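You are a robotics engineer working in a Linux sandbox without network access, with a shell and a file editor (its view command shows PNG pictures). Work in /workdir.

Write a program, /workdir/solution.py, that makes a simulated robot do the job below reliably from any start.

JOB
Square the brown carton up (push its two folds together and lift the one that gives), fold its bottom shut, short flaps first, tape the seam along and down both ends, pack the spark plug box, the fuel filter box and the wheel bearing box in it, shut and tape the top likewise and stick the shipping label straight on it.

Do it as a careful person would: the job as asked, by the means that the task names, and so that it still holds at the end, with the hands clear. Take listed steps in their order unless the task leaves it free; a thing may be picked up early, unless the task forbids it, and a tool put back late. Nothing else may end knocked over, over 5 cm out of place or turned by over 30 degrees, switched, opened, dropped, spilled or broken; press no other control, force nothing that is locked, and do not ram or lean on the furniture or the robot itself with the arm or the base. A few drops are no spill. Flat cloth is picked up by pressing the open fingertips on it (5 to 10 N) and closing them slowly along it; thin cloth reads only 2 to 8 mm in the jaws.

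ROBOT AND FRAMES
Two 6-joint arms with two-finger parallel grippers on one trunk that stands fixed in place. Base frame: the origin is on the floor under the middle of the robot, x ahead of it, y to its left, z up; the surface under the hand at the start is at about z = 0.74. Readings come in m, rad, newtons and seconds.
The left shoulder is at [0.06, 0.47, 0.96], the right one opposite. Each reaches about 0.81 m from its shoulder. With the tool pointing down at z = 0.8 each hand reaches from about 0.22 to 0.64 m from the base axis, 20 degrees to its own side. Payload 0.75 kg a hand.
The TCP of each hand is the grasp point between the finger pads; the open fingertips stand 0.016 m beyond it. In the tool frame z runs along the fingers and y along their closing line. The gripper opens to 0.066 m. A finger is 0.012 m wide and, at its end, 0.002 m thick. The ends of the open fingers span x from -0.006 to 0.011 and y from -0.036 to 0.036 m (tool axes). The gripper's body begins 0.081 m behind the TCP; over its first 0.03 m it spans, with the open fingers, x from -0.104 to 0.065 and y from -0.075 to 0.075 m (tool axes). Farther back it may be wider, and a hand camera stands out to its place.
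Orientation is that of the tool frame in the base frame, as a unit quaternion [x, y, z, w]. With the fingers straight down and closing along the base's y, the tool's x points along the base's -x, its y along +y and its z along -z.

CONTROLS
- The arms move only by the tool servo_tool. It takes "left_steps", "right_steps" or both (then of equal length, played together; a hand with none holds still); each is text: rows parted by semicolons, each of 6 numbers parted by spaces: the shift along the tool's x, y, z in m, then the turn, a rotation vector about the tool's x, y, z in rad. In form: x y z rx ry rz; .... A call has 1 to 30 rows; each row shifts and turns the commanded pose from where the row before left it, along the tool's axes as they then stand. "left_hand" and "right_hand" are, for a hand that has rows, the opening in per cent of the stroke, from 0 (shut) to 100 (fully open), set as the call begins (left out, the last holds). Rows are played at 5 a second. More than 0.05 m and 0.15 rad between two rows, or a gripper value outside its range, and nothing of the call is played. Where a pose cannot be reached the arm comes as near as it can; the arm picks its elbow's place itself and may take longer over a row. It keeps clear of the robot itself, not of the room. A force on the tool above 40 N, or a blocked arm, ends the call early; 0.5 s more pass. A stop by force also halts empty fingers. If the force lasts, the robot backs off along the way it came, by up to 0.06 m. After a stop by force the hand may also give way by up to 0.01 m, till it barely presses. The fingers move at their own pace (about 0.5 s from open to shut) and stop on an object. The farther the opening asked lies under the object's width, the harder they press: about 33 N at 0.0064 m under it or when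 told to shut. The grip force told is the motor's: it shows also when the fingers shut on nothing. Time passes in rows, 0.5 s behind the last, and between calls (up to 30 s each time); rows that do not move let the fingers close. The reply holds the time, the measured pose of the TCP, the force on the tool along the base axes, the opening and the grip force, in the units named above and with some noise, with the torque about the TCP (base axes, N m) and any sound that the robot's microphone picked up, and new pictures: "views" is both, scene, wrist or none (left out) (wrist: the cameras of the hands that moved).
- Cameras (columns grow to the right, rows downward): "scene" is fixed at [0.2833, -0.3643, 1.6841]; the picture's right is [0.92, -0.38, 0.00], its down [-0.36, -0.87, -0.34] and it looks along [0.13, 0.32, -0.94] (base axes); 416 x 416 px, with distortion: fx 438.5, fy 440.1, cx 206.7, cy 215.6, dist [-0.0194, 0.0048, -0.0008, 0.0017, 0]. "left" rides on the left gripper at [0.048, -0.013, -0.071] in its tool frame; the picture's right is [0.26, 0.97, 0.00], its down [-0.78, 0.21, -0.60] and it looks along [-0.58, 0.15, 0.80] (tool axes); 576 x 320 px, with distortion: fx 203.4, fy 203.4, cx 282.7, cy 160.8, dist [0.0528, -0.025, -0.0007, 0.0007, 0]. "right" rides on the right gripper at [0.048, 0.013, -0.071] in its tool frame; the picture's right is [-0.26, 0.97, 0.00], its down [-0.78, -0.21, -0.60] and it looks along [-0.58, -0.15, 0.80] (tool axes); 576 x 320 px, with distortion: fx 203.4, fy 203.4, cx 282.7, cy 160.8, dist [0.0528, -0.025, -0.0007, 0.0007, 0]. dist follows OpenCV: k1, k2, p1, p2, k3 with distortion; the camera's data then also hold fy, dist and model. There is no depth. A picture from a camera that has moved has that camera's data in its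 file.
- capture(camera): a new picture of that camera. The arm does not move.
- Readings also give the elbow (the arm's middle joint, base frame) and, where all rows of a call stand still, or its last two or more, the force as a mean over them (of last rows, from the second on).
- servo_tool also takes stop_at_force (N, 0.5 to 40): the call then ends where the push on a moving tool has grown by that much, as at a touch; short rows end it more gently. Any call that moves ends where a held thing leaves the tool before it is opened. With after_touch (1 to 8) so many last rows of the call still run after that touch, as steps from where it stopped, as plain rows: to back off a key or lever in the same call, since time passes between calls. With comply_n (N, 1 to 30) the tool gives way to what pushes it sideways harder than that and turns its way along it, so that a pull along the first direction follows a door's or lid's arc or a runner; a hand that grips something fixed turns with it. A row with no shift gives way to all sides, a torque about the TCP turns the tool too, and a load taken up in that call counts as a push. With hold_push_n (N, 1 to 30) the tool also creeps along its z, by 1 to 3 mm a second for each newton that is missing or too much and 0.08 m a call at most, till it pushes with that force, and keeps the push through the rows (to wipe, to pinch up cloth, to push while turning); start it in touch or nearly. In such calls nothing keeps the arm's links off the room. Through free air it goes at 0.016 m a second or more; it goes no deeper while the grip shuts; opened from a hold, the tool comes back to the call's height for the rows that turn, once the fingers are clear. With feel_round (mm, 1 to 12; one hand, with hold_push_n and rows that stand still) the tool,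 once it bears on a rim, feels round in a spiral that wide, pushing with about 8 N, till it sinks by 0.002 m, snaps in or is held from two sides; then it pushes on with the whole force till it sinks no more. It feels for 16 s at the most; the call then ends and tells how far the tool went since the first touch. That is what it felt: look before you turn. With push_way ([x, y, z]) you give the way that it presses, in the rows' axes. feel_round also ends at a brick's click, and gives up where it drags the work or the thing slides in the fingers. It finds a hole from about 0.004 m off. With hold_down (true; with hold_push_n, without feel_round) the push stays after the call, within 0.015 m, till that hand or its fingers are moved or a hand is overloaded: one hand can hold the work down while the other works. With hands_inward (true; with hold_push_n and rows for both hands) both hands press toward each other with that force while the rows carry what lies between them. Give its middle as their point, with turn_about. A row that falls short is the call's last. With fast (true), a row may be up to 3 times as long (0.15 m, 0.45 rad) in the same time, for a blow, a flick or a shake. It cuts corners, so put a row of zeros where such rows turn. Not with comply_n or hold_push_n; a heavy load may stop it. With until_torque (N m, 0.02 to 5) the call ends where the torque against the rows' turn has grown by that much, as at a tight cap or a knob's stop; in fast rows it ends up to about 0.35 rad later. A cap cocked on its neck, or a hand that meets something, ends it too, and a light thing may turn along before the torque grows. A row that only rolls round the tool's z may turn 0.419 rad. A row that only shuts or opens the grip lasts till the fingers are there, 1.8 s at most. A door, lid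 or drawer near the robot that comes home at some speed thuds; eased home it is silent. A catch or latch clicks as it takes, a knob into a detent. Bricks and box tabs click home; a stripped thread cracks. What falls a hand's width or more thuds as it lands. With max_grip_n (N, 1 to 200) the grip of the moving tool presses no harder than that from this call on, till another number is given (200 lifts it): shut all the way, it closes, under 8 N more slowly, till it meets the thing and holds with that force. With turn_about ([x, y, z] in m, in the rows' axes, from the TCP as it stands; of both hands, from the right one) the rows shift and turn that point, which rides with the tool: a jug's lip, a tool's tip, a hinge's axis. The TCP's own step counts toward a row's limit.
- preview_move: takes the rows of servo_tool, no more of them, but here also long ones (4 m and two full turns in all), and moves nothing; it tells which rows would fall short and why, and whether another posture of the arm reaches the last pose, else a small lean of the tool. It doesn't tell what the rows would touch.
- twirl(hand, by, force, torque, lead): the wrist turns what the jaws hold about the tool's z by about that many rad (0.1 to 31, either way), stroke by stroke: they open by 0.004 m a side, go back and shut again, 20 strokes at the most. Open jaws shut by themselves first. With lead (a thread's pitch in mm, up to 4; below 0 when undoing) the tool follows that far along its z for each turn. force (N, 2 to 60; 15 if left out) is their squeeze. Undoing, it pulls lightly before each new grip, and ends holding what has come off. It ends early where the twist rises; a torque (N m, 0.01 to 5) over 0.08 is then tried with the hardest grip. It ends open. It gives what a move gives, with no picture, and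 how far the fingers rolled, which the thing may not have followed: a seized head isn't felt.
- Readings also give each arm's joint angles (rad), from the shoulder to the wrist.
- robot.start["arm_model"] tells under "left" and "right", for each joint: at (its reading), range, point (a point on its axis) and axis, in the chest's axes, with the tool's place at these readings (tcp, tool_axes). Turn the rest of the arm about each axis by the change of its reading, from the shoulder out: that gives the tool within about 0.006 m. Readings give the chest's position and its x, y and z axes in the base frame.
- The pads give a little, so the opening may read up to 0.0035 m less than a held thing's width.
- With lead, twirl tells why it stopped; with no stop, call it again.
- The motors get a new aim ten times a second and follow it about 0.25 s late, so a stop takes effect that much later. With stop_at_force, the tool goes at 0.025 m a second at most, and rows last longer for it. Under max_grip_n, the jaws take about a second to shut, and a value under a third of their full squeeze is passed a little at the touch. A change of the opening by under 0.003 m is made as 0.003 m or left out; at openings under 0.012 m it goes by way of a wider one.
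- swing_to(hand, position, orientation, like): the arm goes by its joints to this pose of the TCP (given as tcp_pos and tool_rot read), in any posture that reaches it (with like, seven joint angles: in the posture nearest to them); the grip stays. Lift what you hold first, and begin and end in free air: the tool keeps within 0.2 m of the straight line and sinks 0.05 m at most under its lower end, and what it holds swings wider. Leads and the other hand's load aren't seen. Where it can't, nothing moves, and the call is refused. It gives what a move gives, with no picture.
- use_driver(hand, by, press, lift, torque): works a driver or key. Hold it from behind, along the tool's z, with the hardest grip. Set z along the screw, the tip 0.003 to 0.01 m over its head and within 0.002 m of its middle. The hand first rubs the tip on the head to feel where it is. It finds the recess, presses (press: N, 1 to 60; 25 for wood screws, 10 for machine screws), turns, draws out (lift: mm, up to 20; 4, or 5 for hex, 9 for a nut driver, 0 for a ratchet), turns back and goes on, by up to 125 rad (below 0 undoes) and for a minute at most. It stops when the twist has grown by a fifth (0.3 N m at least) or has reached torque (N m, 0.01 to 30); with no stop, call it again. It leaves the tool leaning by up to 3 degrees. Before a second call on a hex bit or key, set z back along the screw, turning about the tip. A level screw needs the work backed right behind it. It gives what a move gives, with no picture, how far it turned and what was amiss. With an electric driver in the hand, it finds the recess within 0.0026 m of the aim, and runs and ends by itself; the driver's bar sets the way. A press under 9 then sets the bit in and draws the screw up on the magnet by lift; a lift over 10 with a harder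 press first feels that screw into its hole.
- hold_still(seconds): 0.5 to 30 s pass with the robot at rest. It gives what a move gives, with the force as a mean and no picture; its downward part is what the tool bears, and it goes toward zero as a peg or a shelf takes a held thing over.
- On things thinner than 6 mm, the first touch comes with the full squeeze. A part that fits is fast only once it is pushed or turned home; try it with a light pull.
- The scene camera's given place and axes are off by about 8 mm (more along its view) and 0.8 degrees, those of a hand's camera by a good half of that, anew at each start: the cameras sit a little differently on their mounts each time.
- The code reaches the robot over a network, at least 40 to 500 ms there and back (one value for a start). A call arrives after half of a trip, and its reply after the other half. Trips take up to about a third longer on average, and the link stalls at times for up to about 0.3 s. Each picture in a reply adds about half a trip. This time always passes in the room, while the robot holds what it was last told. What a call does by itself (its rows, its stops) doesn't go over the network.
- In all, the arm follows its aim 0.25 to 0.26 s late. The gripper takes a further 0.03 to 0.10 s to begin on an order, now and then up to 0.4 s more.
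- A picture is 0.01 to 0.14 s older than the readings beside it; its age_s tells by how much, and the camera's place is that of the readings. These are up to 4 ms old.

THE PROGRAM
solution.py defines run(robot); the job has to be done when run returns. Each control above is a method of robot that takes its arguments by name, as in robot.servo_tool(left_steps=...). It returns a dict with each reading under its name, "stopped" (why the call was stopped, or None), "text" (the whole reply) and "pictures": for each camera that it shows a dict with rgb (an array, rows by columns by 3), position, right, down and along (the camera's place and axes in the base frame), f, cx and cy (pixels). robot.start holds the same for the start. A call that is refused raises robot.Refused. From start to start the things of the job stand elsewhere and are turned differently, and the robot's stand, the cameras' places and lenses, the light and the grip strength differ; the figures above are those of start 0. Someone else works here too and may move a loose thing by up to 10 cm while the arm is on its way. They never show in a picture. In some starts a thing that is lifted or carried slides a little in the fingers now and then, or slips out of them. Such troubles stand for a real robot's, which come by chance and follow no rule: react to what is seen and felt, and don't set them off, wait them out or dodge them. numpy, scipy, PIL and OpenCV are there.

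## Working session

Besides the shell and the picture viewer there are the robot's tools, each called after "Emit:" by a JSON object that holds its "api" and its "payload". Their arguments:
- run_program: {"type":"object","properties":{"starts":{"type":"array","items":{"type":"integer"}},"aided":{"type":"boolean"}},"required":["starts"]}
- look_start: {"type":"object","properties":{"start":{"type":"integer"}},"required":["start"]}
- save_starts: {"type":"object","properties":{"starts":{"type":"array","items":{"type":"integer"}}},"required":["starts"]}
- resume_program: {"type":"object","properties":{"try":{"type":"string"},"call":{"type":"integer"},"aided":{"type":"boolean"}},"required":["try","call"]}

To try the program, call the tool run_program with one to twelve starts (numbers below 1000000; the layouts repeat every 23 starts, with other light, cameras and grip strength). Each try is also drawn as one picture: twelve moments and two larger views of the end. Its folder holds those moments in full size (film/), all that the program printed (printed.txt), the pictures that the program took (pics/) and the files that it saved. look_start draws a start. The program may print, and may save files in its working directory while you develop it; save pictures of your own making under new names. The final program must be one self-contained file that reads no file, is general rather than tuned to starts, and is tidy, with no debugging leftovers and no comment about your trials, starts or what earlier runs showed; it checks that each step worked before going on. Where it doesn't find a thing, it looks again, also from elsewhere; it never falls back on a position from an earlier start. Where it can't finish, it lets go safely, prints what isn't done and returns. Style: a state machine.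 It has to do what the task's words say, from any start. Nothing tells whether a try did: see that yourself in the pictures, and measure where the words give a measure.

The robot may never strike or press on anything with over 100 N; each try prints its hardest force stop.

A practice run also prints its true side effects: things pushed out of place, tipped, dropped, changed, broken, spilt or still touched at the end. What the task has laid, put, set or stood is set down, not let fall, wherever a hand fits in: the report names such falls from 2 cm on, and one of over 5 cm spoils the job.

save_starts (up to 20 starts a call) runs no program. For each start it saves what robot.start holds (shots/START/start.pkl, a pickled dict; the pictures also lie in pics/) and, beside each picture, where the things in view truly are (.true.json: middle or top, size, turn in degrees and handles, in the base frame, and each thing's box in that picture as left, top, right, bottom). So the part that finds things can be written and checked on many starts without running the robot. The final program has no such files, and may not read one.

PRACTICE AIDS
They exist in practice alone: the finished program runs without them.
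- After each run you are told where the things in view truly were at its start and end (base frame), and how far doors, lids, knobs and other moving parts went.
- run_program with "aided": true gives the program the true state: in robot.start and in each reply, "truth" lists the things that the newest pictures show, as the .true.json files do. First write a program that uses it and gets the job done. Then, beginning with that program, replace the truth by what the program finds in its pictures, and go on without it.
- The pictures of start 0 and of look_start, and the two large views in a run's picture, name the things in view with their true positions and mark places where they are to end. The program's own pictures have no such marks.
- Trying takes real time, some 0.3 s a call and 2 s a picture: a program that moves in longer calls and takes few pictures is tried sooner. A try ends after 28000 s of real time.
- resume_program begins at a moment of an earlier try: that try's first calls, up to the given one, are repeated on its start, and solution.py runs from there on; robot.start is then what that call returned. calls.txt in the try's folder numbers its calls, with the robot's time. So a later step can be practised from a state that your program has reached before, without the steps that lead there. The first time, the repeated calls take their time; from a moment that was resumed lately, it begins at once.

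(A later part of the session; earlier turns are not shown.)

View /workdir/v/a.png

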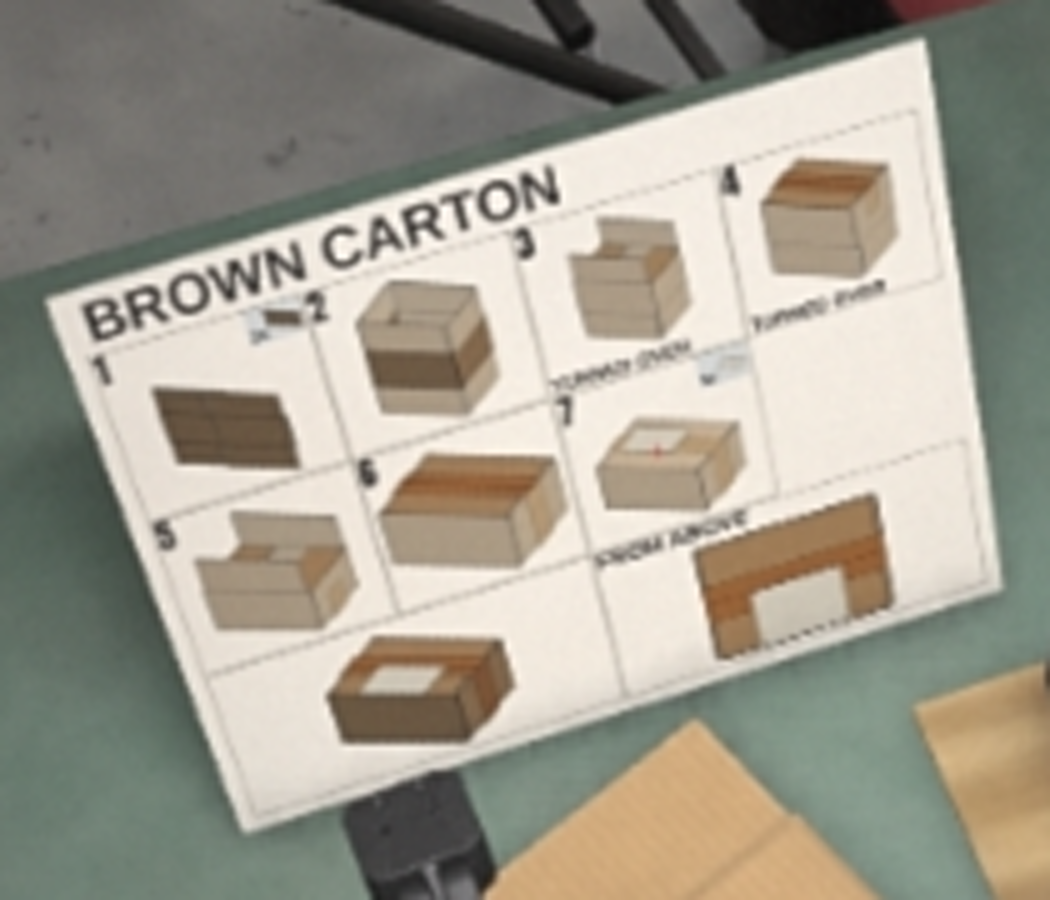

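View /workdir/v/b.png

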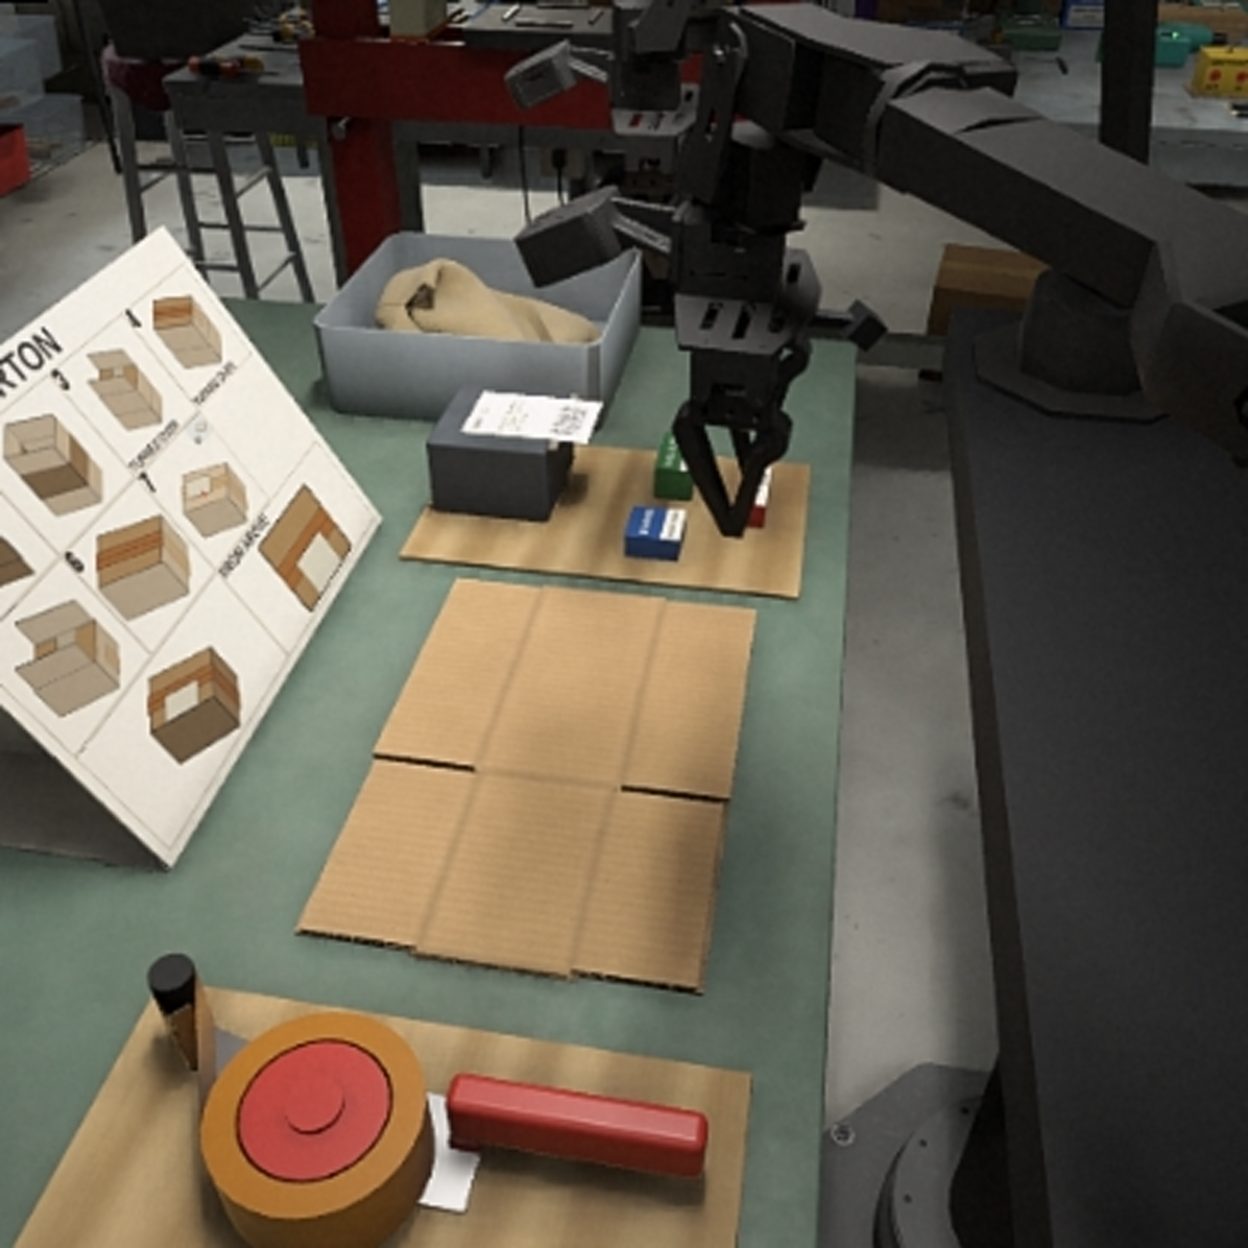

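Emit:
{"api": "look_start", "payload": {"start": 20}}

```text
clock: 0.0
left_tcp_pos: [0.3439, 0.084, 1.0164]
left_tool_rot: [0.001, 1.0, 0.006, -0.004]
left_ft_force: [-0.5, 0.6, -0.4]
left_wrist_torque: [-0.01, -0.01, -0.04]
left_grip_width: 0.066
left_gripper_force: 0.0
left_joint angles: [0.935, 0.442, 0.0, 1.094, 0.0, 1.62, 0.934]
left_elbow: [0.1679, 0.3229, 1.2059]
right_tcp_pos: [0.4418, -0.2772, 1.0032]
right_tool_rot: [0.0, 1.0, -0.003, -0.005]
right_ft_force: [-0.8, 0.7, -0.4]
right_wrist_torque: [0.0, -0.05, -0.01]
right_grip_width: 0.066
right_gripper_force: 0.1
right_joint angles: [0.468, 0.25, 0.0, 1.429, 0.0, 1.475, 0.466]
right_elbow: [0.178, -0.41, 1.2359]
chest position: [0.0, 0.0002, 0.9601]
chest axes: [[1.0, -0.0004, 0.0], [0.0004, 1.0, 0.0], [0.0, 0.0, 1.0]]
pictures: runs/003_start20/pics/000_scene.png, runs/003_start20/pics/000_right.png, runs/003_start20/pics/000_left.png
```

```bash
cd /workdir; cat > kin0.py <<'E'
import pickle,numpy as np
from scipy.spatial.transform import Rotation as Rot
np.set_printoptions(precision=4,suppress=True,linewidth=150)
for s in [0,5]:
  d=pickle.load(open(f'shots/{s}/start.pkl','rb'))
  for h in ['left','right']:
    m=d['arm_model'][h]
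    at=np.array(m['at']);P=np.array(m['point']);A=np.array(m['axis']);t=np.array(m['tcp']);T=np.array(m['tool_axes']).T
    P=P.copy();A=A.copy()
    for i in range(7):
        if i==2: continue
        R=Rot.from_rotvec(A[i]/np.linalg.norm(A[i])*(-at[i])).as_matrix()
        for j in range(i+1,7):
            P[j]=P[i]+R@(P[j]-P[i]);A[j]=R@A[j]
        t=P[i]+R@(t-P[i]);T=R@T
    print(h);print(np.hstack([P,A]));print(t);print(T)
E
python3 kin0.py; ls runs runs/*; python3 -c "import scipy,cv2,numpy,PIL;print(scipy.__version__,cv2.__version__,numpy.__version__)
try:
    import matplotlib;print('mpl')
except Exception as e: print(e)"; which gcc g++ cc
```

```text
left
[[ 0.06    0.47   -0.048   0.      0.     -1.    ]
 [ 0.06    0.47   -0.      0.      1.      0.    ]
 [ 0.06    0.47   -0.      0.      0.      0.    ]
 [ 0.1196  0.47    0.3     0.      1.      0.    ]
 [ 0.1196  0.47    0.5    -0.0002  0.     -1.    ]
 [ 0.1196  0.47    0.6     0.0002  1.     -0.    ]
 [ 0.1195  0.47    0.7048 -0.0002 -0.0001 -1.    ]]
[0.1194 0.4701 0.7998]
[[ 1.      0.001  -0.0006]
 [-0.001   1.      0.0001]
 [ 0.0007  0.      1.    ]]
right
[[ 0.06   -0.47   -0.0481  0.      0.      1.    ]
 [ 0.06   -0.47    0.     -0.      1.      0.    ]
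 [ 0.06   -0.47    0.      0.      0.      0.    ]
 [ 0.1195 -0.47    0.3    -0.      1.      0.    ]
 [ 0.1195 -0.47    0.5001 -0.     -0.      1.    ]
 [ 0.1196 -0.4701  0.6001  0.      1.      0.    ]
 [ 0.1196 -0.47    0.7048 -0.     -0.      1.    ]]
[ 0.1194 -0.47    0.7998]
[[ 1.     -0.0007 -0.0008]
 [ 0.0007  1.     -0.    ]
 [ 0.0009  0.0001  1.    ]]
left
[[ 0.06    0.47   -0.048   0.      0.     -1.    ]
 [ 0.06    0.47   -0.     -0.      1.      0.    ]
 [ 0.06    0.47   -0.      0.      0.      0.    ]
 [ 0.1196  0.47    0.3    -0.      1.      0.    ]
 [ 0.1196  0.47    0.5    -0.0001 -0.     -1.    ]
 [ 0.1196  0.47    0.6     0.      1.      0.    ]
 [ 0.1196  0.47    0.7047 -0.0001  0.     -1.    ]]
[0.1195 0.4701 0.7997]
[[ 1.      0.0008 -0.0007]
 [-0.0008  1.     -0.    ]
 [ 0.0007  0.      1.    ]]
right
[[ 0.06   -0.47   -0.0481  0.      0.      1.    ]
 [ 0.06   -0.47    0.     -0.0001  1.      0.    ]
 [ 0.06   -0.47    0.      0.      0.      0.    ]
 [ 0.1195 -0.47    0.3    -0.0001  1.      0.    ]
 [ 0.1196 -0.47    0.5001  0.0001 -0.0001  1.    ]
 [ 0.1195 -0.4699  0.6    -0.      1.      0.    ]
 [ 0.1196 -0.47    0.7048  0.0001 -0.      1.    ]]
[ 0.1195 -0.4699  0.7997]
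[[ 1.     -0.001  -0.0007]
 [ 0.0009  1.     -0.    ]
 [ 0.0007  0.      1.    ]]
runs:
003_start20

runs/003_start20:
pics
1.16.1 4.12.0 2.3.5
No module named 'matplotlib'which: no gcc in (/usr/local/sbin:/usr/local/bin:/usr/sbin:/usr/bin:/sbin:/bin)
which: no g++ in (/usr/local/sbin:/usr/local/bin:/usr/sbin:/usr/bin:/sbin:/bin)
which: no cc in (/usr/local/sbin:/usr/local/bin:/usr/sbin:/usr/bin:/sbin:/bin)
```

```bash
cd /workdir; mkdir -p dev; cat > dev/base.py <<'E'
import math, time, pickle
import numpy as np, cv2
from scipy.spatial.transform import Rotation as Rot, Slerp
np.set_printoptions(precision=4,suppress=True,linewidth=170)
A=np.array
def rv(v): return Rot.from_rotvec(v).as_matrix()
def Rx(a): return rv([a,0,0])
def Ry(a): return rv([0,a,0])
def Rz(a): return rv([0,0,a])
def logR(R): return Rot.from_matrix(R).as_rotvec()
def unit(v): v=A(v,float); return v/np.linalg.norm(v)
D=math.pi/180
DOWN=np.diag([-1.,1,-1])
def frame(z,y):
    z=unit(z); y=A(y,float); y=unit(y-z*(y@z)); return np.column_stack([np.cross(y,z),y,z])
def frame_x(z,x):
    z=unit(z); x=A(x,float); x=unit(x-z*(x@z)); return np.column_stack([x,np.cross(z,x),z])
SH={'left':A([0.06,0.47,0.96]),'right':A([0.06,-0.47,0.96])}
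SG={'left':-1,'right':1}
LIM=A([[-3.054,3.054],[-1.815,1.2217],[0.035,3.106],[-3.054,3.054],[-1.8326,2.199],[-3.054,3.054]])
def fk(h,q,full=False):
    s=SG[h]
    R=Rz(s*q[0])@Ry(q[1]); e=SH[h]+R@A([0.0596,0,0.3])
    R=R@Ry(q[2]); w=e+R@A([0,0,0.3])
    R=R@Rz(s*q[3])@Ry(q[4])@Rz(s*q[5]); p=w+R@A([0,0,0.1998])
    return (p,R,e,w) if full else (p,R)
def ik(h,p,R,flip=False):
    s=SG[h]; w=A(p)-R[:,2]*0.1998-SH[h]
    a=math.atan2(w[1],w[0]); r=math.hypot(w[0],w[1]); d=math.hypot(r,w[2])
    L1=math.hypot(0.0596,0.3); off=math.atan2(0.0596,0.3); L2=0.3
    c=(d*d-L1*L1-L2*L2)/(2*L1*L2)
    if abs(c)>1: return None
    el=math.acos(c); q3=el+off
    q2=math.atan2(r,w[2])-math.atan2(L2*math.sin(el),L1+L2*math.cos(el))-off
    M=(Rz(a)@Ry(q2+q3)).T@R
    q5=math.acos(np.clip(M[2,2],-1,1)); q4=math.atan2(M[1,2],M[0,2]); q6=math.atan2(M[2,1],-M[2,0])
    if flip:
        q5=-q5; q4=(q4+2*math.pi)%(2*math.pi)-math.pi; q6=(q6+2*math.pi)%(2*math.pi)-math.pi
    return A([s*a,q2,q3,s*q4,q5,s*q6])
def margin(q): return -9 if q is None else float(np.min(np.minimum(q-LIM[:,0],LIM[:,1]-q)))
def q6(r,h): q=r[h+'_joint angles']; return A([q[0],q[1],q[3],q[4],q[5],q[6]])
def pose(r,h): return A(r[h+'_tcp_pos'],float),Rot.from_quat(r[h+'_tool_rot']).as_matrix()
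E
cat > solution.py <<'E'
import sys,os
print(os.getcwd(), os.listdir('.'), __file__ if '__file__' in globals() else None)
try:
    sys.path.insert(0,'/workdir/dev'); import base; print('import ok')
except Exception as e: print('import failed',e)
E
cat dev/base.py >> solution.py; cat >> solution.py <<'E'
def rows(p,R,P,Q,v=0.04,w=0.12):
    dr=logR(R.T@Q); n=max(1,math.ceil(np.linalg.norm(P-p)/v),math.ceil(np.linalg.norm(dr)/w))
    out=[]
    for i in range(n):
        Ri=R@rv(dr*i/n)
        out.append(list(Ri.T@(P-p)/n)+list(dr/n))
    return out
def txt(rs): return '; '.join(' '.join('%.5f'%x for x in r) for r in rs)
def run(robot):
    r=robot.start
    cmd={h:pose(r,h) for h in ('left','right')}
    def go(h,P,Q,views='none',**k):
        P=A(P,float)
        rs=rows(*cmd[h],P,Q)
        for i in range(0,len(rs),30):
            r=robot.servo_tool(**{h+'_steps':txt(rs[i:i+30])},views=views if i+30>=len(rs) else 'none',**k)
        cmd[h]=(P,Q)
        p,R=pose(r,h)
        print(h,'t',r['clock'],'n',len(rs),'err mm',(p-P)*1000,'deg',logR(R@Q.T)/D,'F',r[h+'_ft_force'],r['stopped'],'q',q6(r,h),'ik',ik(h,p,R))
        return r
    r=go('left',[0.34,0.3,1.0],DOWN); print(r['text']); print([k for k in r])
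    r=go('right',[0.35,-0.3,1.0],DOWN)
    for i in range(3):
        r=go('left',[0.34,0.3,1.0],DOWN)
    r=go('left',[0.50,0.3,0.92],DOWN@Ry(0.3),views='both'); print(r['text'])
    r=go('left',[0.58,0.33,0.86],DOWN@Ry(0.3),views='wrist')
    r=go('left',[0.58,0.25,0.9],DOWN,views='none')
    r=go('left',[0.58,0.22,0.83],Rz(math.pi/2)@DOWN,views='wrist')
    r=go('left',[0.58,0.25,0.9],DOWN,views='none')
    r=go('left',[0.60,0.42,0.9],DOWN,views='none')
    r=go('left',[0.60,0.45,0.82],Rz(-math.pi/2)@DOWN,views='wrist')
    r=go('left',[0.60,0.42,0.9],DOWN,views='none')
    r=go('left',[0.58,0.05,0.98],DOWN@Ry(-0.3),views='wrist')
    r=go('left',[0.34,0.3,1.0],DOWN)
    r=go('right',[0.45,-0.3,0.85],DOWN,views='both')
    r=go('right',[0.55,-0.1,0.98],DOWN@Ry(-0.3),views='wrist')
    r=robot.preview_move(right_steps='0 0 0.3 0 0 0'); print(r['text'])
    r=robot.hold_still(seconds=1); print(r['text'])
    print(r.get('truth'))
E
```

```text
(no output)
```

Emit:
{"api": "run_program", "payload": {"starts": [20], "aided": true}}

```text
start 20: the program ran to its end; ended at 39 s after 19 calls; force stops 0; side effects: none; picture: runs/004_start20/film.png
truly, at the start (base frame, m): brown carton middle [0.465, 0.105, 0.742], turned -90.0 degrees; spark plug box middle [0.355, -0.325, 0.759], turned -90.0 degrees; brown carton inside top [0.42, 0.105, 0.818], turned -90.0 degrees; fuel filter box middle [0.43, -0.35, 0.763], turned -90.0 degrees; wheel bearing box middle [0.435, -0.24, 0.758], turned -90.0 degrees; shipping label middle [0.56, -0.315, 0.821], turned -90.0 degrees; spares board middle [0.48, -0.295, 0.743], turned -90.0 degrees; label feeder middle [0.586, -0.315, 0.783], turned -90.0 degrees; brown carton left bottom flap middle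 [0.38, 0.14, 0.748], turned to 0.0 degrees (shut 90.0, open 0.0); brown carton front bottom flap middle [0.376, 0.105, 0.742], turned to 0.0 degrees (shut 90.0, open 0.0); brown carton left wall middle [0.465, 0.14, 0.748], turned to 2.0 degrees (shut 90.0, open 0.0); brown carton back bottom flap middle [0.376, -0.045, 0.751], turned to 0.0 degrees (shut 90.0, open 0.0); brown carton back wall middle [0.465, -0.045, 0.751], turned to 178.0 degrees (shut 90.0, open 0.0); brown carton right bottom flap middle [0.38, -0.08, 0.744], turned to -0.0 degrees (shut 90.0, open 0.0); brown carton left top flap middle [0.55, 0.14, 0.748], turned to 0.0 degrees (shut 90.0, open 0.0); brown carton front top flap middle [0.554, 0.105, 0.742], turned to 0.0 degrees (shut 90.0, open 0.0)
truly, at the end (base frame, m): brown carton middle [0.465, 0.105, 0.742], turned -90.0 degrees; fuel filter box middle [0.43, -0.35, 0.763], turned -90.0 degrees; wheel bearing box middle [0.435, -0.24, 0.758], turned -90.0 degrees; shipping label middle [0.56, -0.315, 0.821], turned -90.0 degrees; brown carton back top flap middle [0.554, -0.045, 0.751], turned to 0.0 degrees (shut 90.0, open 0.0); brown carton back wall middle [0.465, -0.045, 0.751], turned to 178.0 degrees (shut 90.0, open 0.0); red tape gun middle [0.479, 0.34, 0.775], turned 0.0 degrees; carton leaflet middle [0.785, -0.03, 0.873], turned -90.0 degrees; tape gun board middle [0.48, 0.34, 0.743], turned -90.0 degrees; brown carton back bottom flap middle [0.376, -0.045, 0.751], turned to 0.0 degrees (shut 90.0, open 0.0); label feeder middle [0.586, -0.315, 0.783], turned -90.0 degrees; brown carton front top flap middle [0.554, 0.105, 0.742], turned to 0.0 degrees (shut 90.0, open 0.0); spares board middle [0.48, -0.295, 0.743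], turned -90.0 degrees; brown carton left top flap middle [0.55, 0.14, 0.748], turned to 0.0 degrees (shut 90.0, open 0.0); brown carton left wall middle [0.465, 0.14, 0.748], turned to 2.0 degrees (shut 90.0, open 0.0); brown carton front bottom flap middle [0.376, 0.105, 0.742], turned to 0.0 degrees (shut 90.0, open 0.0)
truly, parts that move: brown carton left bottom flap turns from 90 (shut) to 0 (open) degrees: 0 at the start, 0 to 0 on the way, 0 at the end; brown carton front bottom flap turns from 90 (shut) to 0 (open) degrees: 0 at the start, 0 to 0 on the way, 0 at the end; brown carton left wall turns from 90 (shut) to 0 (open) degrees: 2 at the start, 2 to 2 on the way, 2 at the end; brown carton back bottom flap turns from 90 (shut) to 0 (open) degrees: 0 at the start, 0 to 0 on the way, 0 at the end; brown carton back wall turns from 90 (shut) to 0 (open) degrees: 178 at the start, 178 to 178 on the way, 178 at the end; brown carton right bottom flap turns from 90 (shut) to 0 (open) degrees: -0 at the start, -0 to -0 on the way, -0 at the end; brown carton left top flap turns from 90 (shut) to 0 (open) degrees: 0 at the start, 0 to 0 on the way, 0 at the end; brown carton front top flap turns from 90 (shut) to 0 (open) degrees: 0 at the start, 0 to 0 on the way, 0 at the end
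': [0.435, -0.24, 0.758], 'size': [0.048, 0.048, 0.024], 'yaw': -90.0, 'tilt': 0, 'foot_top_z': [0.746, 0.77]}, {'name': 'shipping label', 'centre': [0.56, -0.315, 0.821], 'size': [0.076, 0.114, 0.0], 'yaw': -90.0, 'tilt': 0, 'foot_top_z': [0.82, 0.822]}, {'name': 'brown carton back top flap', 'centre': [0.554, -0.045, 0.751], 'handles': [[0.584, -0.045, 0.751]], 'moves': 'turns', 'axis': [0.0, 1.0, 0.0], 'pivot': [0.516, -0.045, 0.751], 'now': 0.0, 'shut_open': [90.0, 0.0]}, {'name': 'brown carton back wall', 'centre': [0.465, -0.045, 0.751], 'moves': 'turns', 'axis': [-1.0, 0.0, 0.0], 'pivot': [0.465, -0.155, 0.749], 'now': 178.0, 'shut_open': [90.0, 0.0]}, {'name': 'red tape gun', 'centre': [0.479, 0.34, 0.775], 'size': [0.307, 0.125, 0.058], 'yaw': 0.0, 'tilt': 0, 'foot_top_z': [0.746, 0.804], 'handles': [[0.385, 0.323, 0.775]]}, {'name': 'carton leaflet', 'centre': [0.785, -0.03, 0.873], 'size': [0.42, 0.193, 0.265], 'yaw': -90.0, 'tilt': 0, 'foot_top_z': [0.74, 1.005]}, {'name': 'tape gun board', 'centre': [0.48, 0.34, 0.743], 'size': [0.16, 0.35, 0.006], 'yaw': -90.0, 'tilt': 0, 'foot_top_z': [0.74, 0.746]}, {'name': 'brown carton back bottom flap', 'centre': [0.376, -0.045, 0.751], 'handles': [[0.346, -0.081, 0.751]], 'moves': 'turns', 'axis': [0.0, -1.0, 0.0], 'pivot': [0.414, -0.045, 0.751], 'now': 0.0, 'shut_open': [90.0, 0.0]}, {'name': 'label feeder', 'centre': [0.586, -0.315, 0.783], 'size': [0.12, 0.118, 0.075], 'yaw': -90.0, 'tilt': 0, 'foot_top_z': [0.746, 0.821]}, {'name': 'brown carton front top flap', 'centre': [0.554, 0.105, 0.742], 'handles': [[0.584, 0.105, 0.742]], 'moves': 'turns', 'axis': [0.0, -1.0, 0.0], 'pivot': [0.516, 0.105, 0.742], 'now': 0.0, 'shut_open': [90.0, 0.0]}, {'name': 'spares board', 'centre': [0.48, -0.295, 0.743], 'size': [0.22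, 0.35, 0.006], 'yaw': -90.0, 'tilt': 0, 'foot_top_z': [0.74, 0.746]}, {'name': 'brown carton left top flap', 'centre': [0.55, 0.14, 0.748], 'handles': [[0.58, 0.14, 0.748]], 'moves': 'turns', 'axis': [0.0, 1.0, -0.03], 'pivot': [0.512, 0.14, 0.748], 'now': 0.0, 'shut_open': [90.0, 0.0]}, {'name': 'brown carton left wall', 'centre': [0.465, 0.14, 0.748], 'moves': 'turns', 'axis': [-1.0, 0.0, 0.0], 'pivot': [0.465, 0.065, 0.749], 'now': 2.0, 'shut_open': [90.0, 0.0]}, {'name': 'brown carton front bottom flap', 'centre': [0.376, 0.105, 0.742], 'handles': [[0.346, 0.141, 0.742]], 'moves': 'turns', 'axis': [0.0, 1.0, 0.0], 'pivot': [0.414, 0.105, 0.742], 'now': 0.0, 'shut_open': [90.0, 0.0]}]
```

```bash
cd /workdir; ls -R runs/004_start20 | head -70; cut -c1-330 runs/004_start20/printed.txt | head -120; head -5 runs/004_start20/calls.txt | cut -c1-300
```

```text
runs/004_start20:
calls.txt
film
film.png
pics
printed.txt
solution.py

runs/004_start20/film:
00_0s.png
01_5s.png
02_5s.png
03_8s.png
04_15s.png
05_20s.png
06_20s.png
07_27s.png
08_33s.png
09_34s.png
10_34s.png
11_39s.png

runs/004_start20/pics:
000_left.json
000_left.png
000_right.json
000_right.png
000_scene.json
000_scene.png
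007_left.json
007_left.png
007_scene.json
007_scene.png
008_left.json
008_left.png
010_left.json
010_left.png
015_left.json
015_left.png
018_left.json
018_left.png
021_right.json
021_right.png
021_scene.json
021_scene.png
022_right.json
022_right.png
/workdir/runs/004_start20 ['.link', 'solution.py', 'printed.txt', 'pics'] solution.py
import ok
left t 1.9 n 6 err mm [ 0.7 -1.6 -3.3] deg [-0.1146  0.6875  0.    ] F [7.6, -5.0, 3.4] None q [ 0.545 -0.07   1.868  0.009  1.354  0.541] ik [ 0.5439 -0.0702  1.8661  0.0081  1.355   0.5421]
clock: 1.9
left_tcp_pos: [0.3407, 0.2984, 0.9967]
left_tool_rot: [0.0, 1.0, -0.001, -0.006]
left_ft_force: [7.6, -5.0, 3.4]
left_wrist_torque: [0.12, 0.14, 0.02]
left_grip_width: 0.066
left_gripper_force: 0.0
left_joint angles: [0.545, -0.07, 0.0, 1.868, 0.009, 1.354, 0.541]
left_elbow: [0.0929, 0.45, 1.263]
right_tcp_pos: [0.4418, -0.2768, 1.0033]
right_tool_rot: [0.0, 1.0, -0.002, -0.005]
right_ft_force: [-1.1, -0.6, -1.4]
right_wrist_torque: [-0.01, -0.12, -0.02]
right_grip_width: 0.066
right_gripper_force: 0.0
right_joint angles: [0.468, 0.25, 0.0, 1.429, 0.002, 1.475, 0.466]
right_elbow: [0.178, -0.41, 1.2359]
left joints allow a turn about the tool's z of: [3.491, -2.443]
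chest position: [0.0, 0.0002, 0.9601]
chest axes: [[1.0, 0.0, 0.0], [0.0, 1.0, 0.0], [0.0, 0.0, 1.0]]
['stopped', 'text', 'clock', 'left_tcp_pos', 'left_tool_rot', 'left_ft_force', 'left_wrist_torque', 'left_grip_width', 'left_gripper_force', 'left_joint angles', 'left_elbow', 'right_tcp_pos', 'right_tool_rot', 'right_ft_force', 'right_wrist_torque', 'right_grip_width', 'right_gripper_force', 'right_joint angles', 'right_elbow',
right t 3.2 n 3 err mm [ 3.5 -0.2 -3.1] deg [-0.4584  0.9167  0.    ] F [9.4, 4.6, 2.4] None q [ 0.524 -0.031  1.822  0.002  1.37   0.524] ik [ 0.5239 -0.0326  1.8222  0.0011  1.3699  0.5236]
left t 4.2 n 1 err mm [ 0.2 -0.5 -3.8] deg [-0.2292  0.6875  0.1146] F [7.0, -4.6, 1.9] None q [ 0.541 -0.073  1.871  0.009  1.353  0.539] ik [ 0.5408 -0.0737  1.8718  0.0099  1.3518  0.5406]
left t 5.1 n 1 err mm [ 0.1 -0.4 -3.8] deg [-0.2292  0.6875  0.1146] F [7.9, -4.1, 1.6] None q [ 0.541 -0.073  1.871  0.009  1.353  0.539] ik [ 0.5407 -0.0741  1.8722  0.0098  1.3517  0.5405]
left t 6.0 n 1 err mm [ 0.1 -0.3 -3.9] deg [-0.2292  0.6875  0.1146] F [7.2, -4.9, 1.6] None q [ 0.541 -0.073  1.873  0.009  1.353  0.539] ik [ 0.5404 -0.0742  1.8727  0.0098  1.3514  0.5402]
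left t 7.7 n 5 err mm [-3.2 -1.5  2.5] deg [-0.4362 -0.3936  0.1819] F [-13.8, 4.1, -2.0] None q [0.33  0.642 1.098 0.103 1.677 0.328] ik [0.3309 0.6414 1.1001 0.1024 1.6751 0.3294]
clock: 7.7
left_tcp_pos: [0.4968, 0.2985, 0.9225]
left_tool_rot: [-0.001, 0.989, -0.004, -0.146]
left_ft_force: [-13.8, 4.1, -2.0]
left_wrist_torque: [0.03, -0.13, 0.02]
left_grip_width: 0.066
left_gripper_force: 0.0
left_joint angles: [0.33, 0.642, 0.0, 1.098, 0.103, 1.677, 0.328]
left_elbow: [0.275, 0.3959, 1.164]
right_tcp_pos: [0.3516, -0.3006, 0.9962]
right_tool_rot: [0.0, 1.0, -0.004, -0.008]
right_ft_force: [8.0, 3.9, 0.8]
right_wrist_torque: [-0.13, 0.24, 0.06]
right_grip_width: 0.066
right_gripper_force: 0.1
right_joint angles: [0.525, -0.037, 0.0, 1.831, 0.002, 1.368, 0.524]
right_elbow: [0.1022, -0.4459, 1.2622]
left joints allow a turn about the tool's z of: [3.316, -2.618]
chest position: [0.0, 0.0002, 0.9601]
chest axes: [[1.0, 0.0, 0.0], [0.0, 1.0, 0.0], [0.0, 0.0, 1.0]]
left t 9.2 n 3 err mm [-0.4 -4.3  4. ] deg [-0.7932 -0.2802  0.1199] F [-18.0, 4.6, -1.4] None q [0.241 1.115 0.401 0.087 1.909 0.258] ik [0.2403 1.1094 0.4115 0.0876 1.9034 0.2571]
left t 10.9 n 3 err mm [ -0.7   0.3 -17.6] deg [-0.2292  1.8333  0.1146] F [21.8, -8.2, -0.8] None q [0.394 0.888 0.752 0.016 1.531 0.394] ik [0.3946 0.8869 0.7547 0.016  1.5279 0.3956]
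left t 14.6 n 14 err mm [-0.3 -0.1  3.2] deg [-0.6483  0.1621  0.1621] F [-18.4, 9.6, -0.6] None q [0.445 0.965 0.77  0.012 1.407 2.014] ik [0.4446 0.9634 0.7725 0.0116 1.4034 2.0163]
left t 18.2 n 14 err mm [ -4.6  -1.7 -22.3] deg [0.3437 2.7497 0.1146] F [-3.7, 0.5, -6.8] None q [0.401 0.895 0.756 0.012 1.538 0.403] ik [0.4015 0.8947 0.7561 0.0133 1.5373 0.4027]
left t 19.9 n 5 err mm [ -2.7  -2.5 -19.4] deg [-0.4583  2.2915  0.1146] F [21.5, -1.4, -0.3] None q [0.093 0.775 0.97  0.012 1.436 0.093] ik [0.0931 0.774  0.9733 0.0118 1.4334 0.0932]
left t 23.5 n 14 err mm [ 1.8 -5.3  4.6] deg [-0.8914 -0.081   0.1621] F [3.4, -0.6, 2.6] None q [ 0.04   0.812  1.094  0.016  1.232 -1.534] ik [ 0.041   0.812   1.0944  0.0164  1.2332 -1.5324]
left t 27.1 n 14 err mm [ -3.2   0.1 -21.5] deg [-0.802   2.406  -0.2291] F [11.5, -1.0, -2.3] None q [0.086 0.773 0.981 0.017 1.428 0.077] ik [0.0862 0.7738 0.9809 0.0177 1.4277 0.0793]
left t 29.6 n 10 err mm [  5.8 112.7 -23.3] deg [-0.4704  5.4825  0.0448] F [-10.1, 6.8, -3.1] None q [ 0.562  1.002  0.297 -0.101  1.667  0.545] ik [ 0.5622  0.9965  0.3064 -0.1022  1.6606  0.546 ]
left t 32.6 n 9 err mm [ 11.3 110.3  -5.7] deg [-0.917   5.2726  0.1146] F [9.2, -1.6, 1.1] None q [ 0.182 -0.119  1.932  0.033  1.417  0.175] ik [ 0.1804 -0.1193  1.9316  0.0327  1.4171  0.176 ]
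right t 34.3 n 5 err mm [-3.  -0.1  4.2] deg [-0.2292  0.1146  0.1146] F [-8.1, -4.3, 1.3] None q [ 0.414  0.393  1.742 -0.002  1.011  0.412] ik [ 0.415   0.3925  1.7424 -0.0034  1.0102  0.4148]
right t 37.0 n 7 err mm [ 0.1 -1.6  3.5] deg [ 0.1475 -0.173  -0.2094] F [-7.4, -6.8, -1.8] None q [ 0.709  0.969  0.286 -0.195  1.649  0.672] ik [ 0.7075  0.9821  0.2589 -0.195   1.6647  0.6701]
right hand would fall short: row 1 (row 1: joint 2 at its end (1 is at the shoulder); short by 0.141 m and 0.0 rad; no clear posture reaches the last pose from here)
clock: 39.1
left_tcp_pos: [0.3484, 0.4114, 0.9939]
left_tool_rot: [0.0, 0.999, -0.008, -0.048]
left_ft_force: [6.9, -2.7, 0.5]
left_mean force: [6.67, -1.7, -0.28]
left_wrist_torque: [0.05, -0.2, 0.02]
left_grip_width: 0.066
left_gripper_force: 0.0
left_joint angles: [0.178, -0.126, 0.0, 1.939, 0.033, 1.421, 0.173]
left_elbow: [0.081, 0.4661, 1.2649]
right_tcp_pos: [0.55, -0.1012, 0.9836]
right_tool_rot: [0.002, 0.988, 0.0, 0.152]
right_ft_force: [-6.4, -6.5, -0.6]
right_mean force: [-6.31, -6.01, -1.18]
right_wrist_torque: [0.21, -0.14, 0.02]
right_grip_width: 0.066
right_gripper_force: 0.0
right_joint angles: [0.709, 0.976, 0.0, 0.274, -0.197, 1.656, 0.672]
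right_elbow: [0.2741, -0.2871, 1.079]
chest position: [0.0, 0.0002, 0.9601]
chest axes: [[1.0, 0.0, 0.0], [0.0, 1.0, 0.0], [0.0, 0.0, 1.0]]
[{'name': 'brown carton', 'centre': [0.465, 0.105, 0.742], 'size': [0.22, 0.101, 0.004], 'yaw': -90.0, 'tilt': 0, 'foot_top_z': [0.74, 0.743]}, {'name': 'fuel filter box', 'centre': [0.43, -0.35, 0.763], 'size': [0.07, 0.036, 0.034], 'yaw': -90.0, 'tilt': 0, 'foot_top_z': [0.746, 0.78]}, {'name': 'wheel bearing box', 'centre': [
1 1.9 s servo_tool
2 3.2 s servo_tool
3 4.2 s servo_tool
4 5.1 s servo_tool
5 6.0 s servo_tool
```

View /workdir/runs/004_start20/film.png

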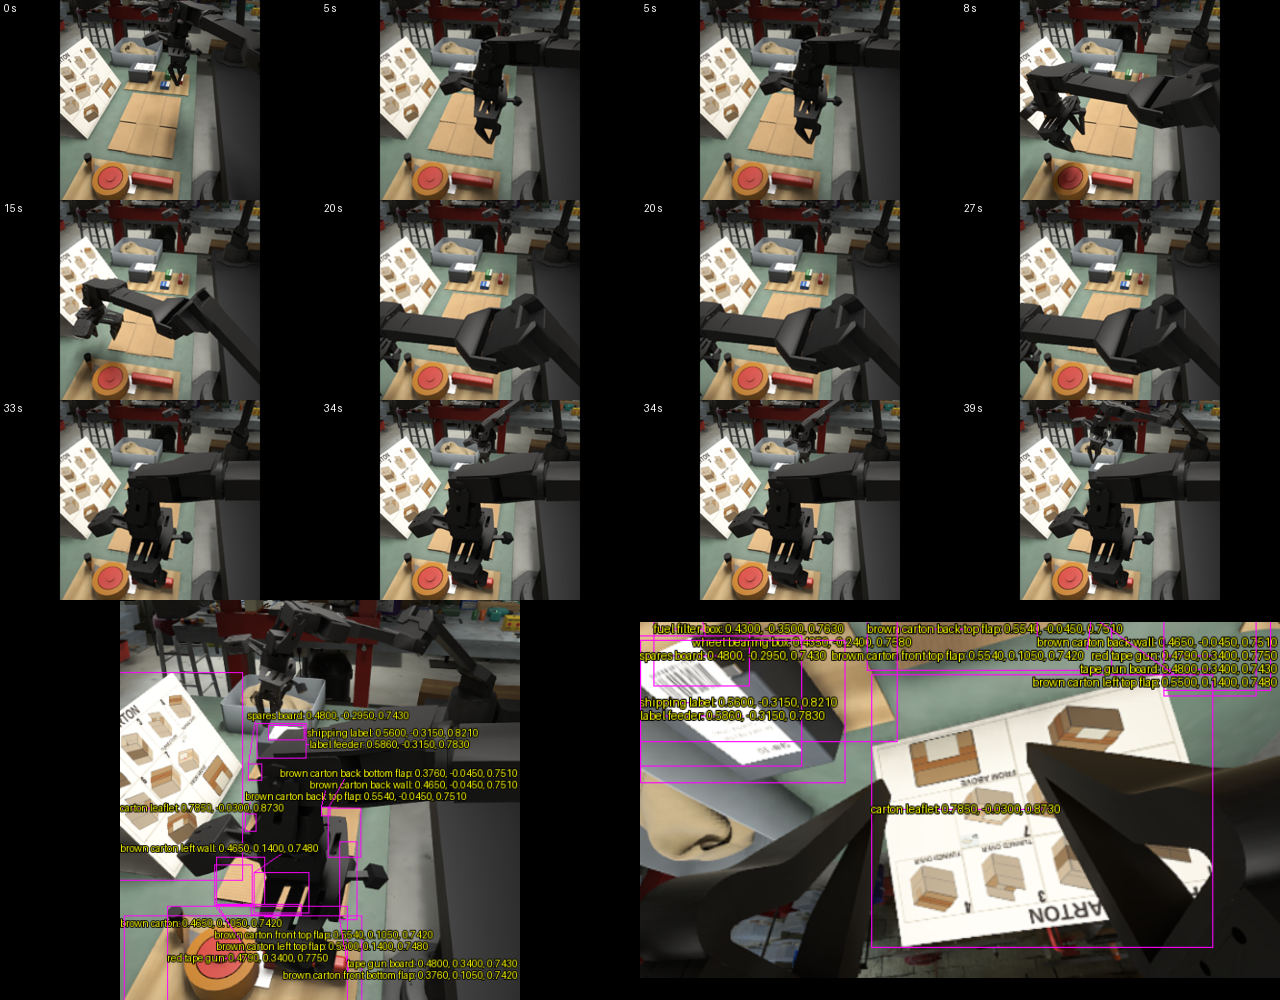

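```bash
cd /workdir; cat > dev/mont.py <<'E'
import sys,cv2,numpy as np,glob,os
# usage: mont.py out scale cols files...
out,sc,cols=sys.argv[1],float(sys.argv[2]),int(sys.argv[3])
fs=[f for a in sys.argv[4:] for f in sorted(glob.glob(a))]
ims=[]
for f in fs:
    im=cv2.resize(cv2.imread(f),None,fx=sc,fy=sc,interpolation=cv2.INTER_CUBIC if sc>1 else cv2.INTER_AREA)
    cv2.putText(im,os.path.basename(f)[:-4],(3,14),0,0.5,(0,255,255),1); ims.append(im)
rows=[]
for i in range(0,len(ims),cols):
    r=ims[i:i+cols]; H=max(a.shape[0] for a in r)
    rows.append(np.hstack([np.pad(a,((0,H-a.shape[0]),(0,2),(0,0))) for a in r]))
W=max(r.shape[1] for r in rows)
im=np.vstack([np.pad(r,((0,2),(0,W-r.shape[1]),(0,0))) for r in rows])
cv2.imwrite(out,im); print(im.shape,len(fs))
E
R=runs/004_start20/pics; python3 dev/mont.py v/a.png 1.5 2 $R/007_left.png $R/008_left.png $R/010_left.png $R/015_left.png $R/018_left.png $R/021_right.png
```

```text
(1446, 1732, 3) 6
```

View /workdir/v/a.png

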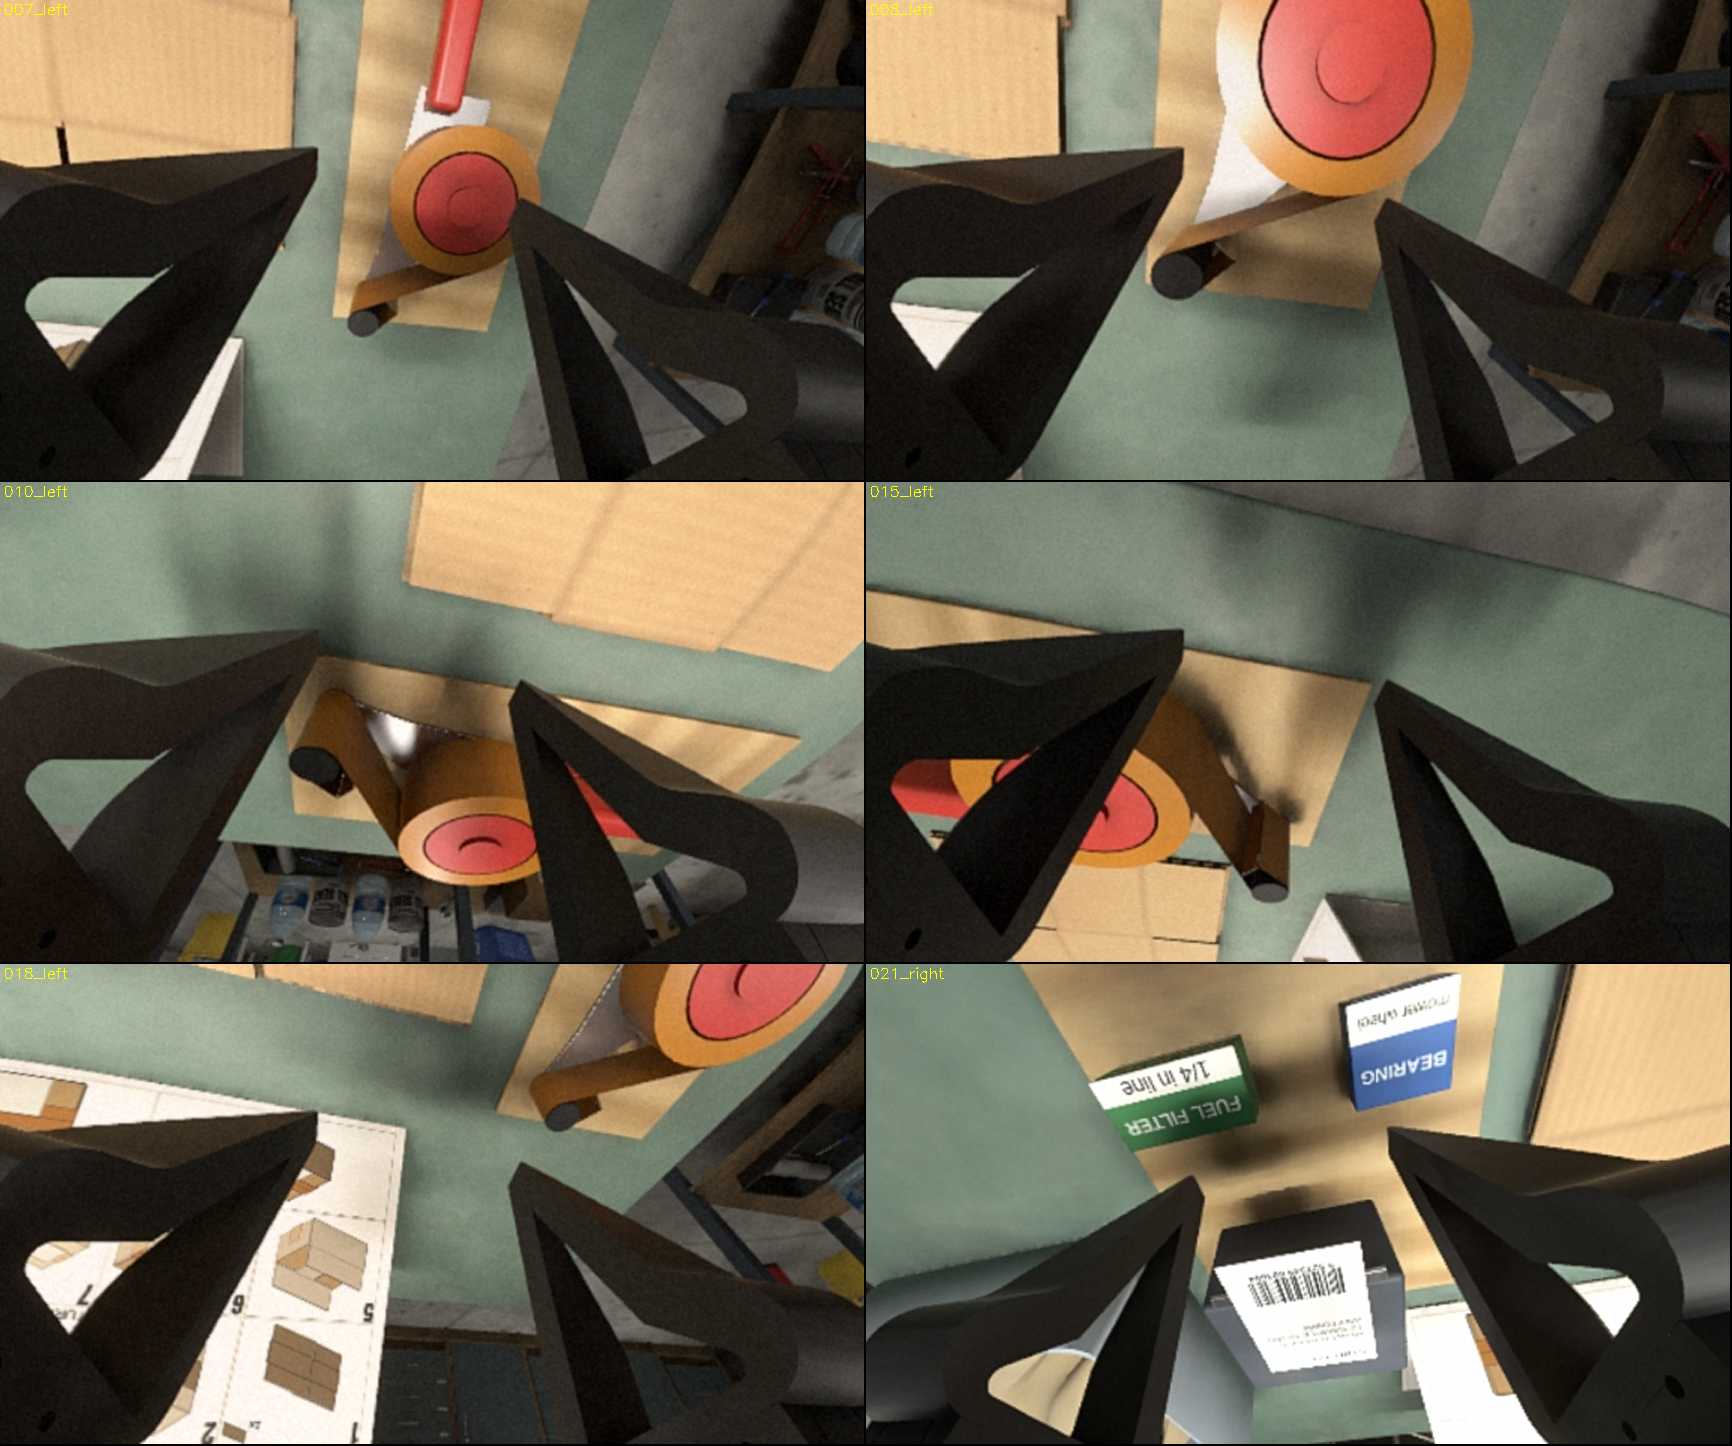

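```bash
cd /workdir; python3 -c "
import cv2,numpy as np
R='runs/004_start20/pics/'
def c(f,x,y,w,h,s=6):
    im=cv2.imread(R+f)[y:y+h,x:x+w].astype(np.float32)/255
    return cv2.resize((im**0.6*255).astype(np.uint8),None,fx=s,fy=s,interpolation=cv2.INTER_CUBIC)
a=c('008_left.png',180,125,90,90);b=c('010_left.png',180,130,90,90);d=c('015_left.png',210,195,90,90)
cv2.imwrite('v/a.png',np.hstack([a,b,d]))
"
```

```text
(no output)
```

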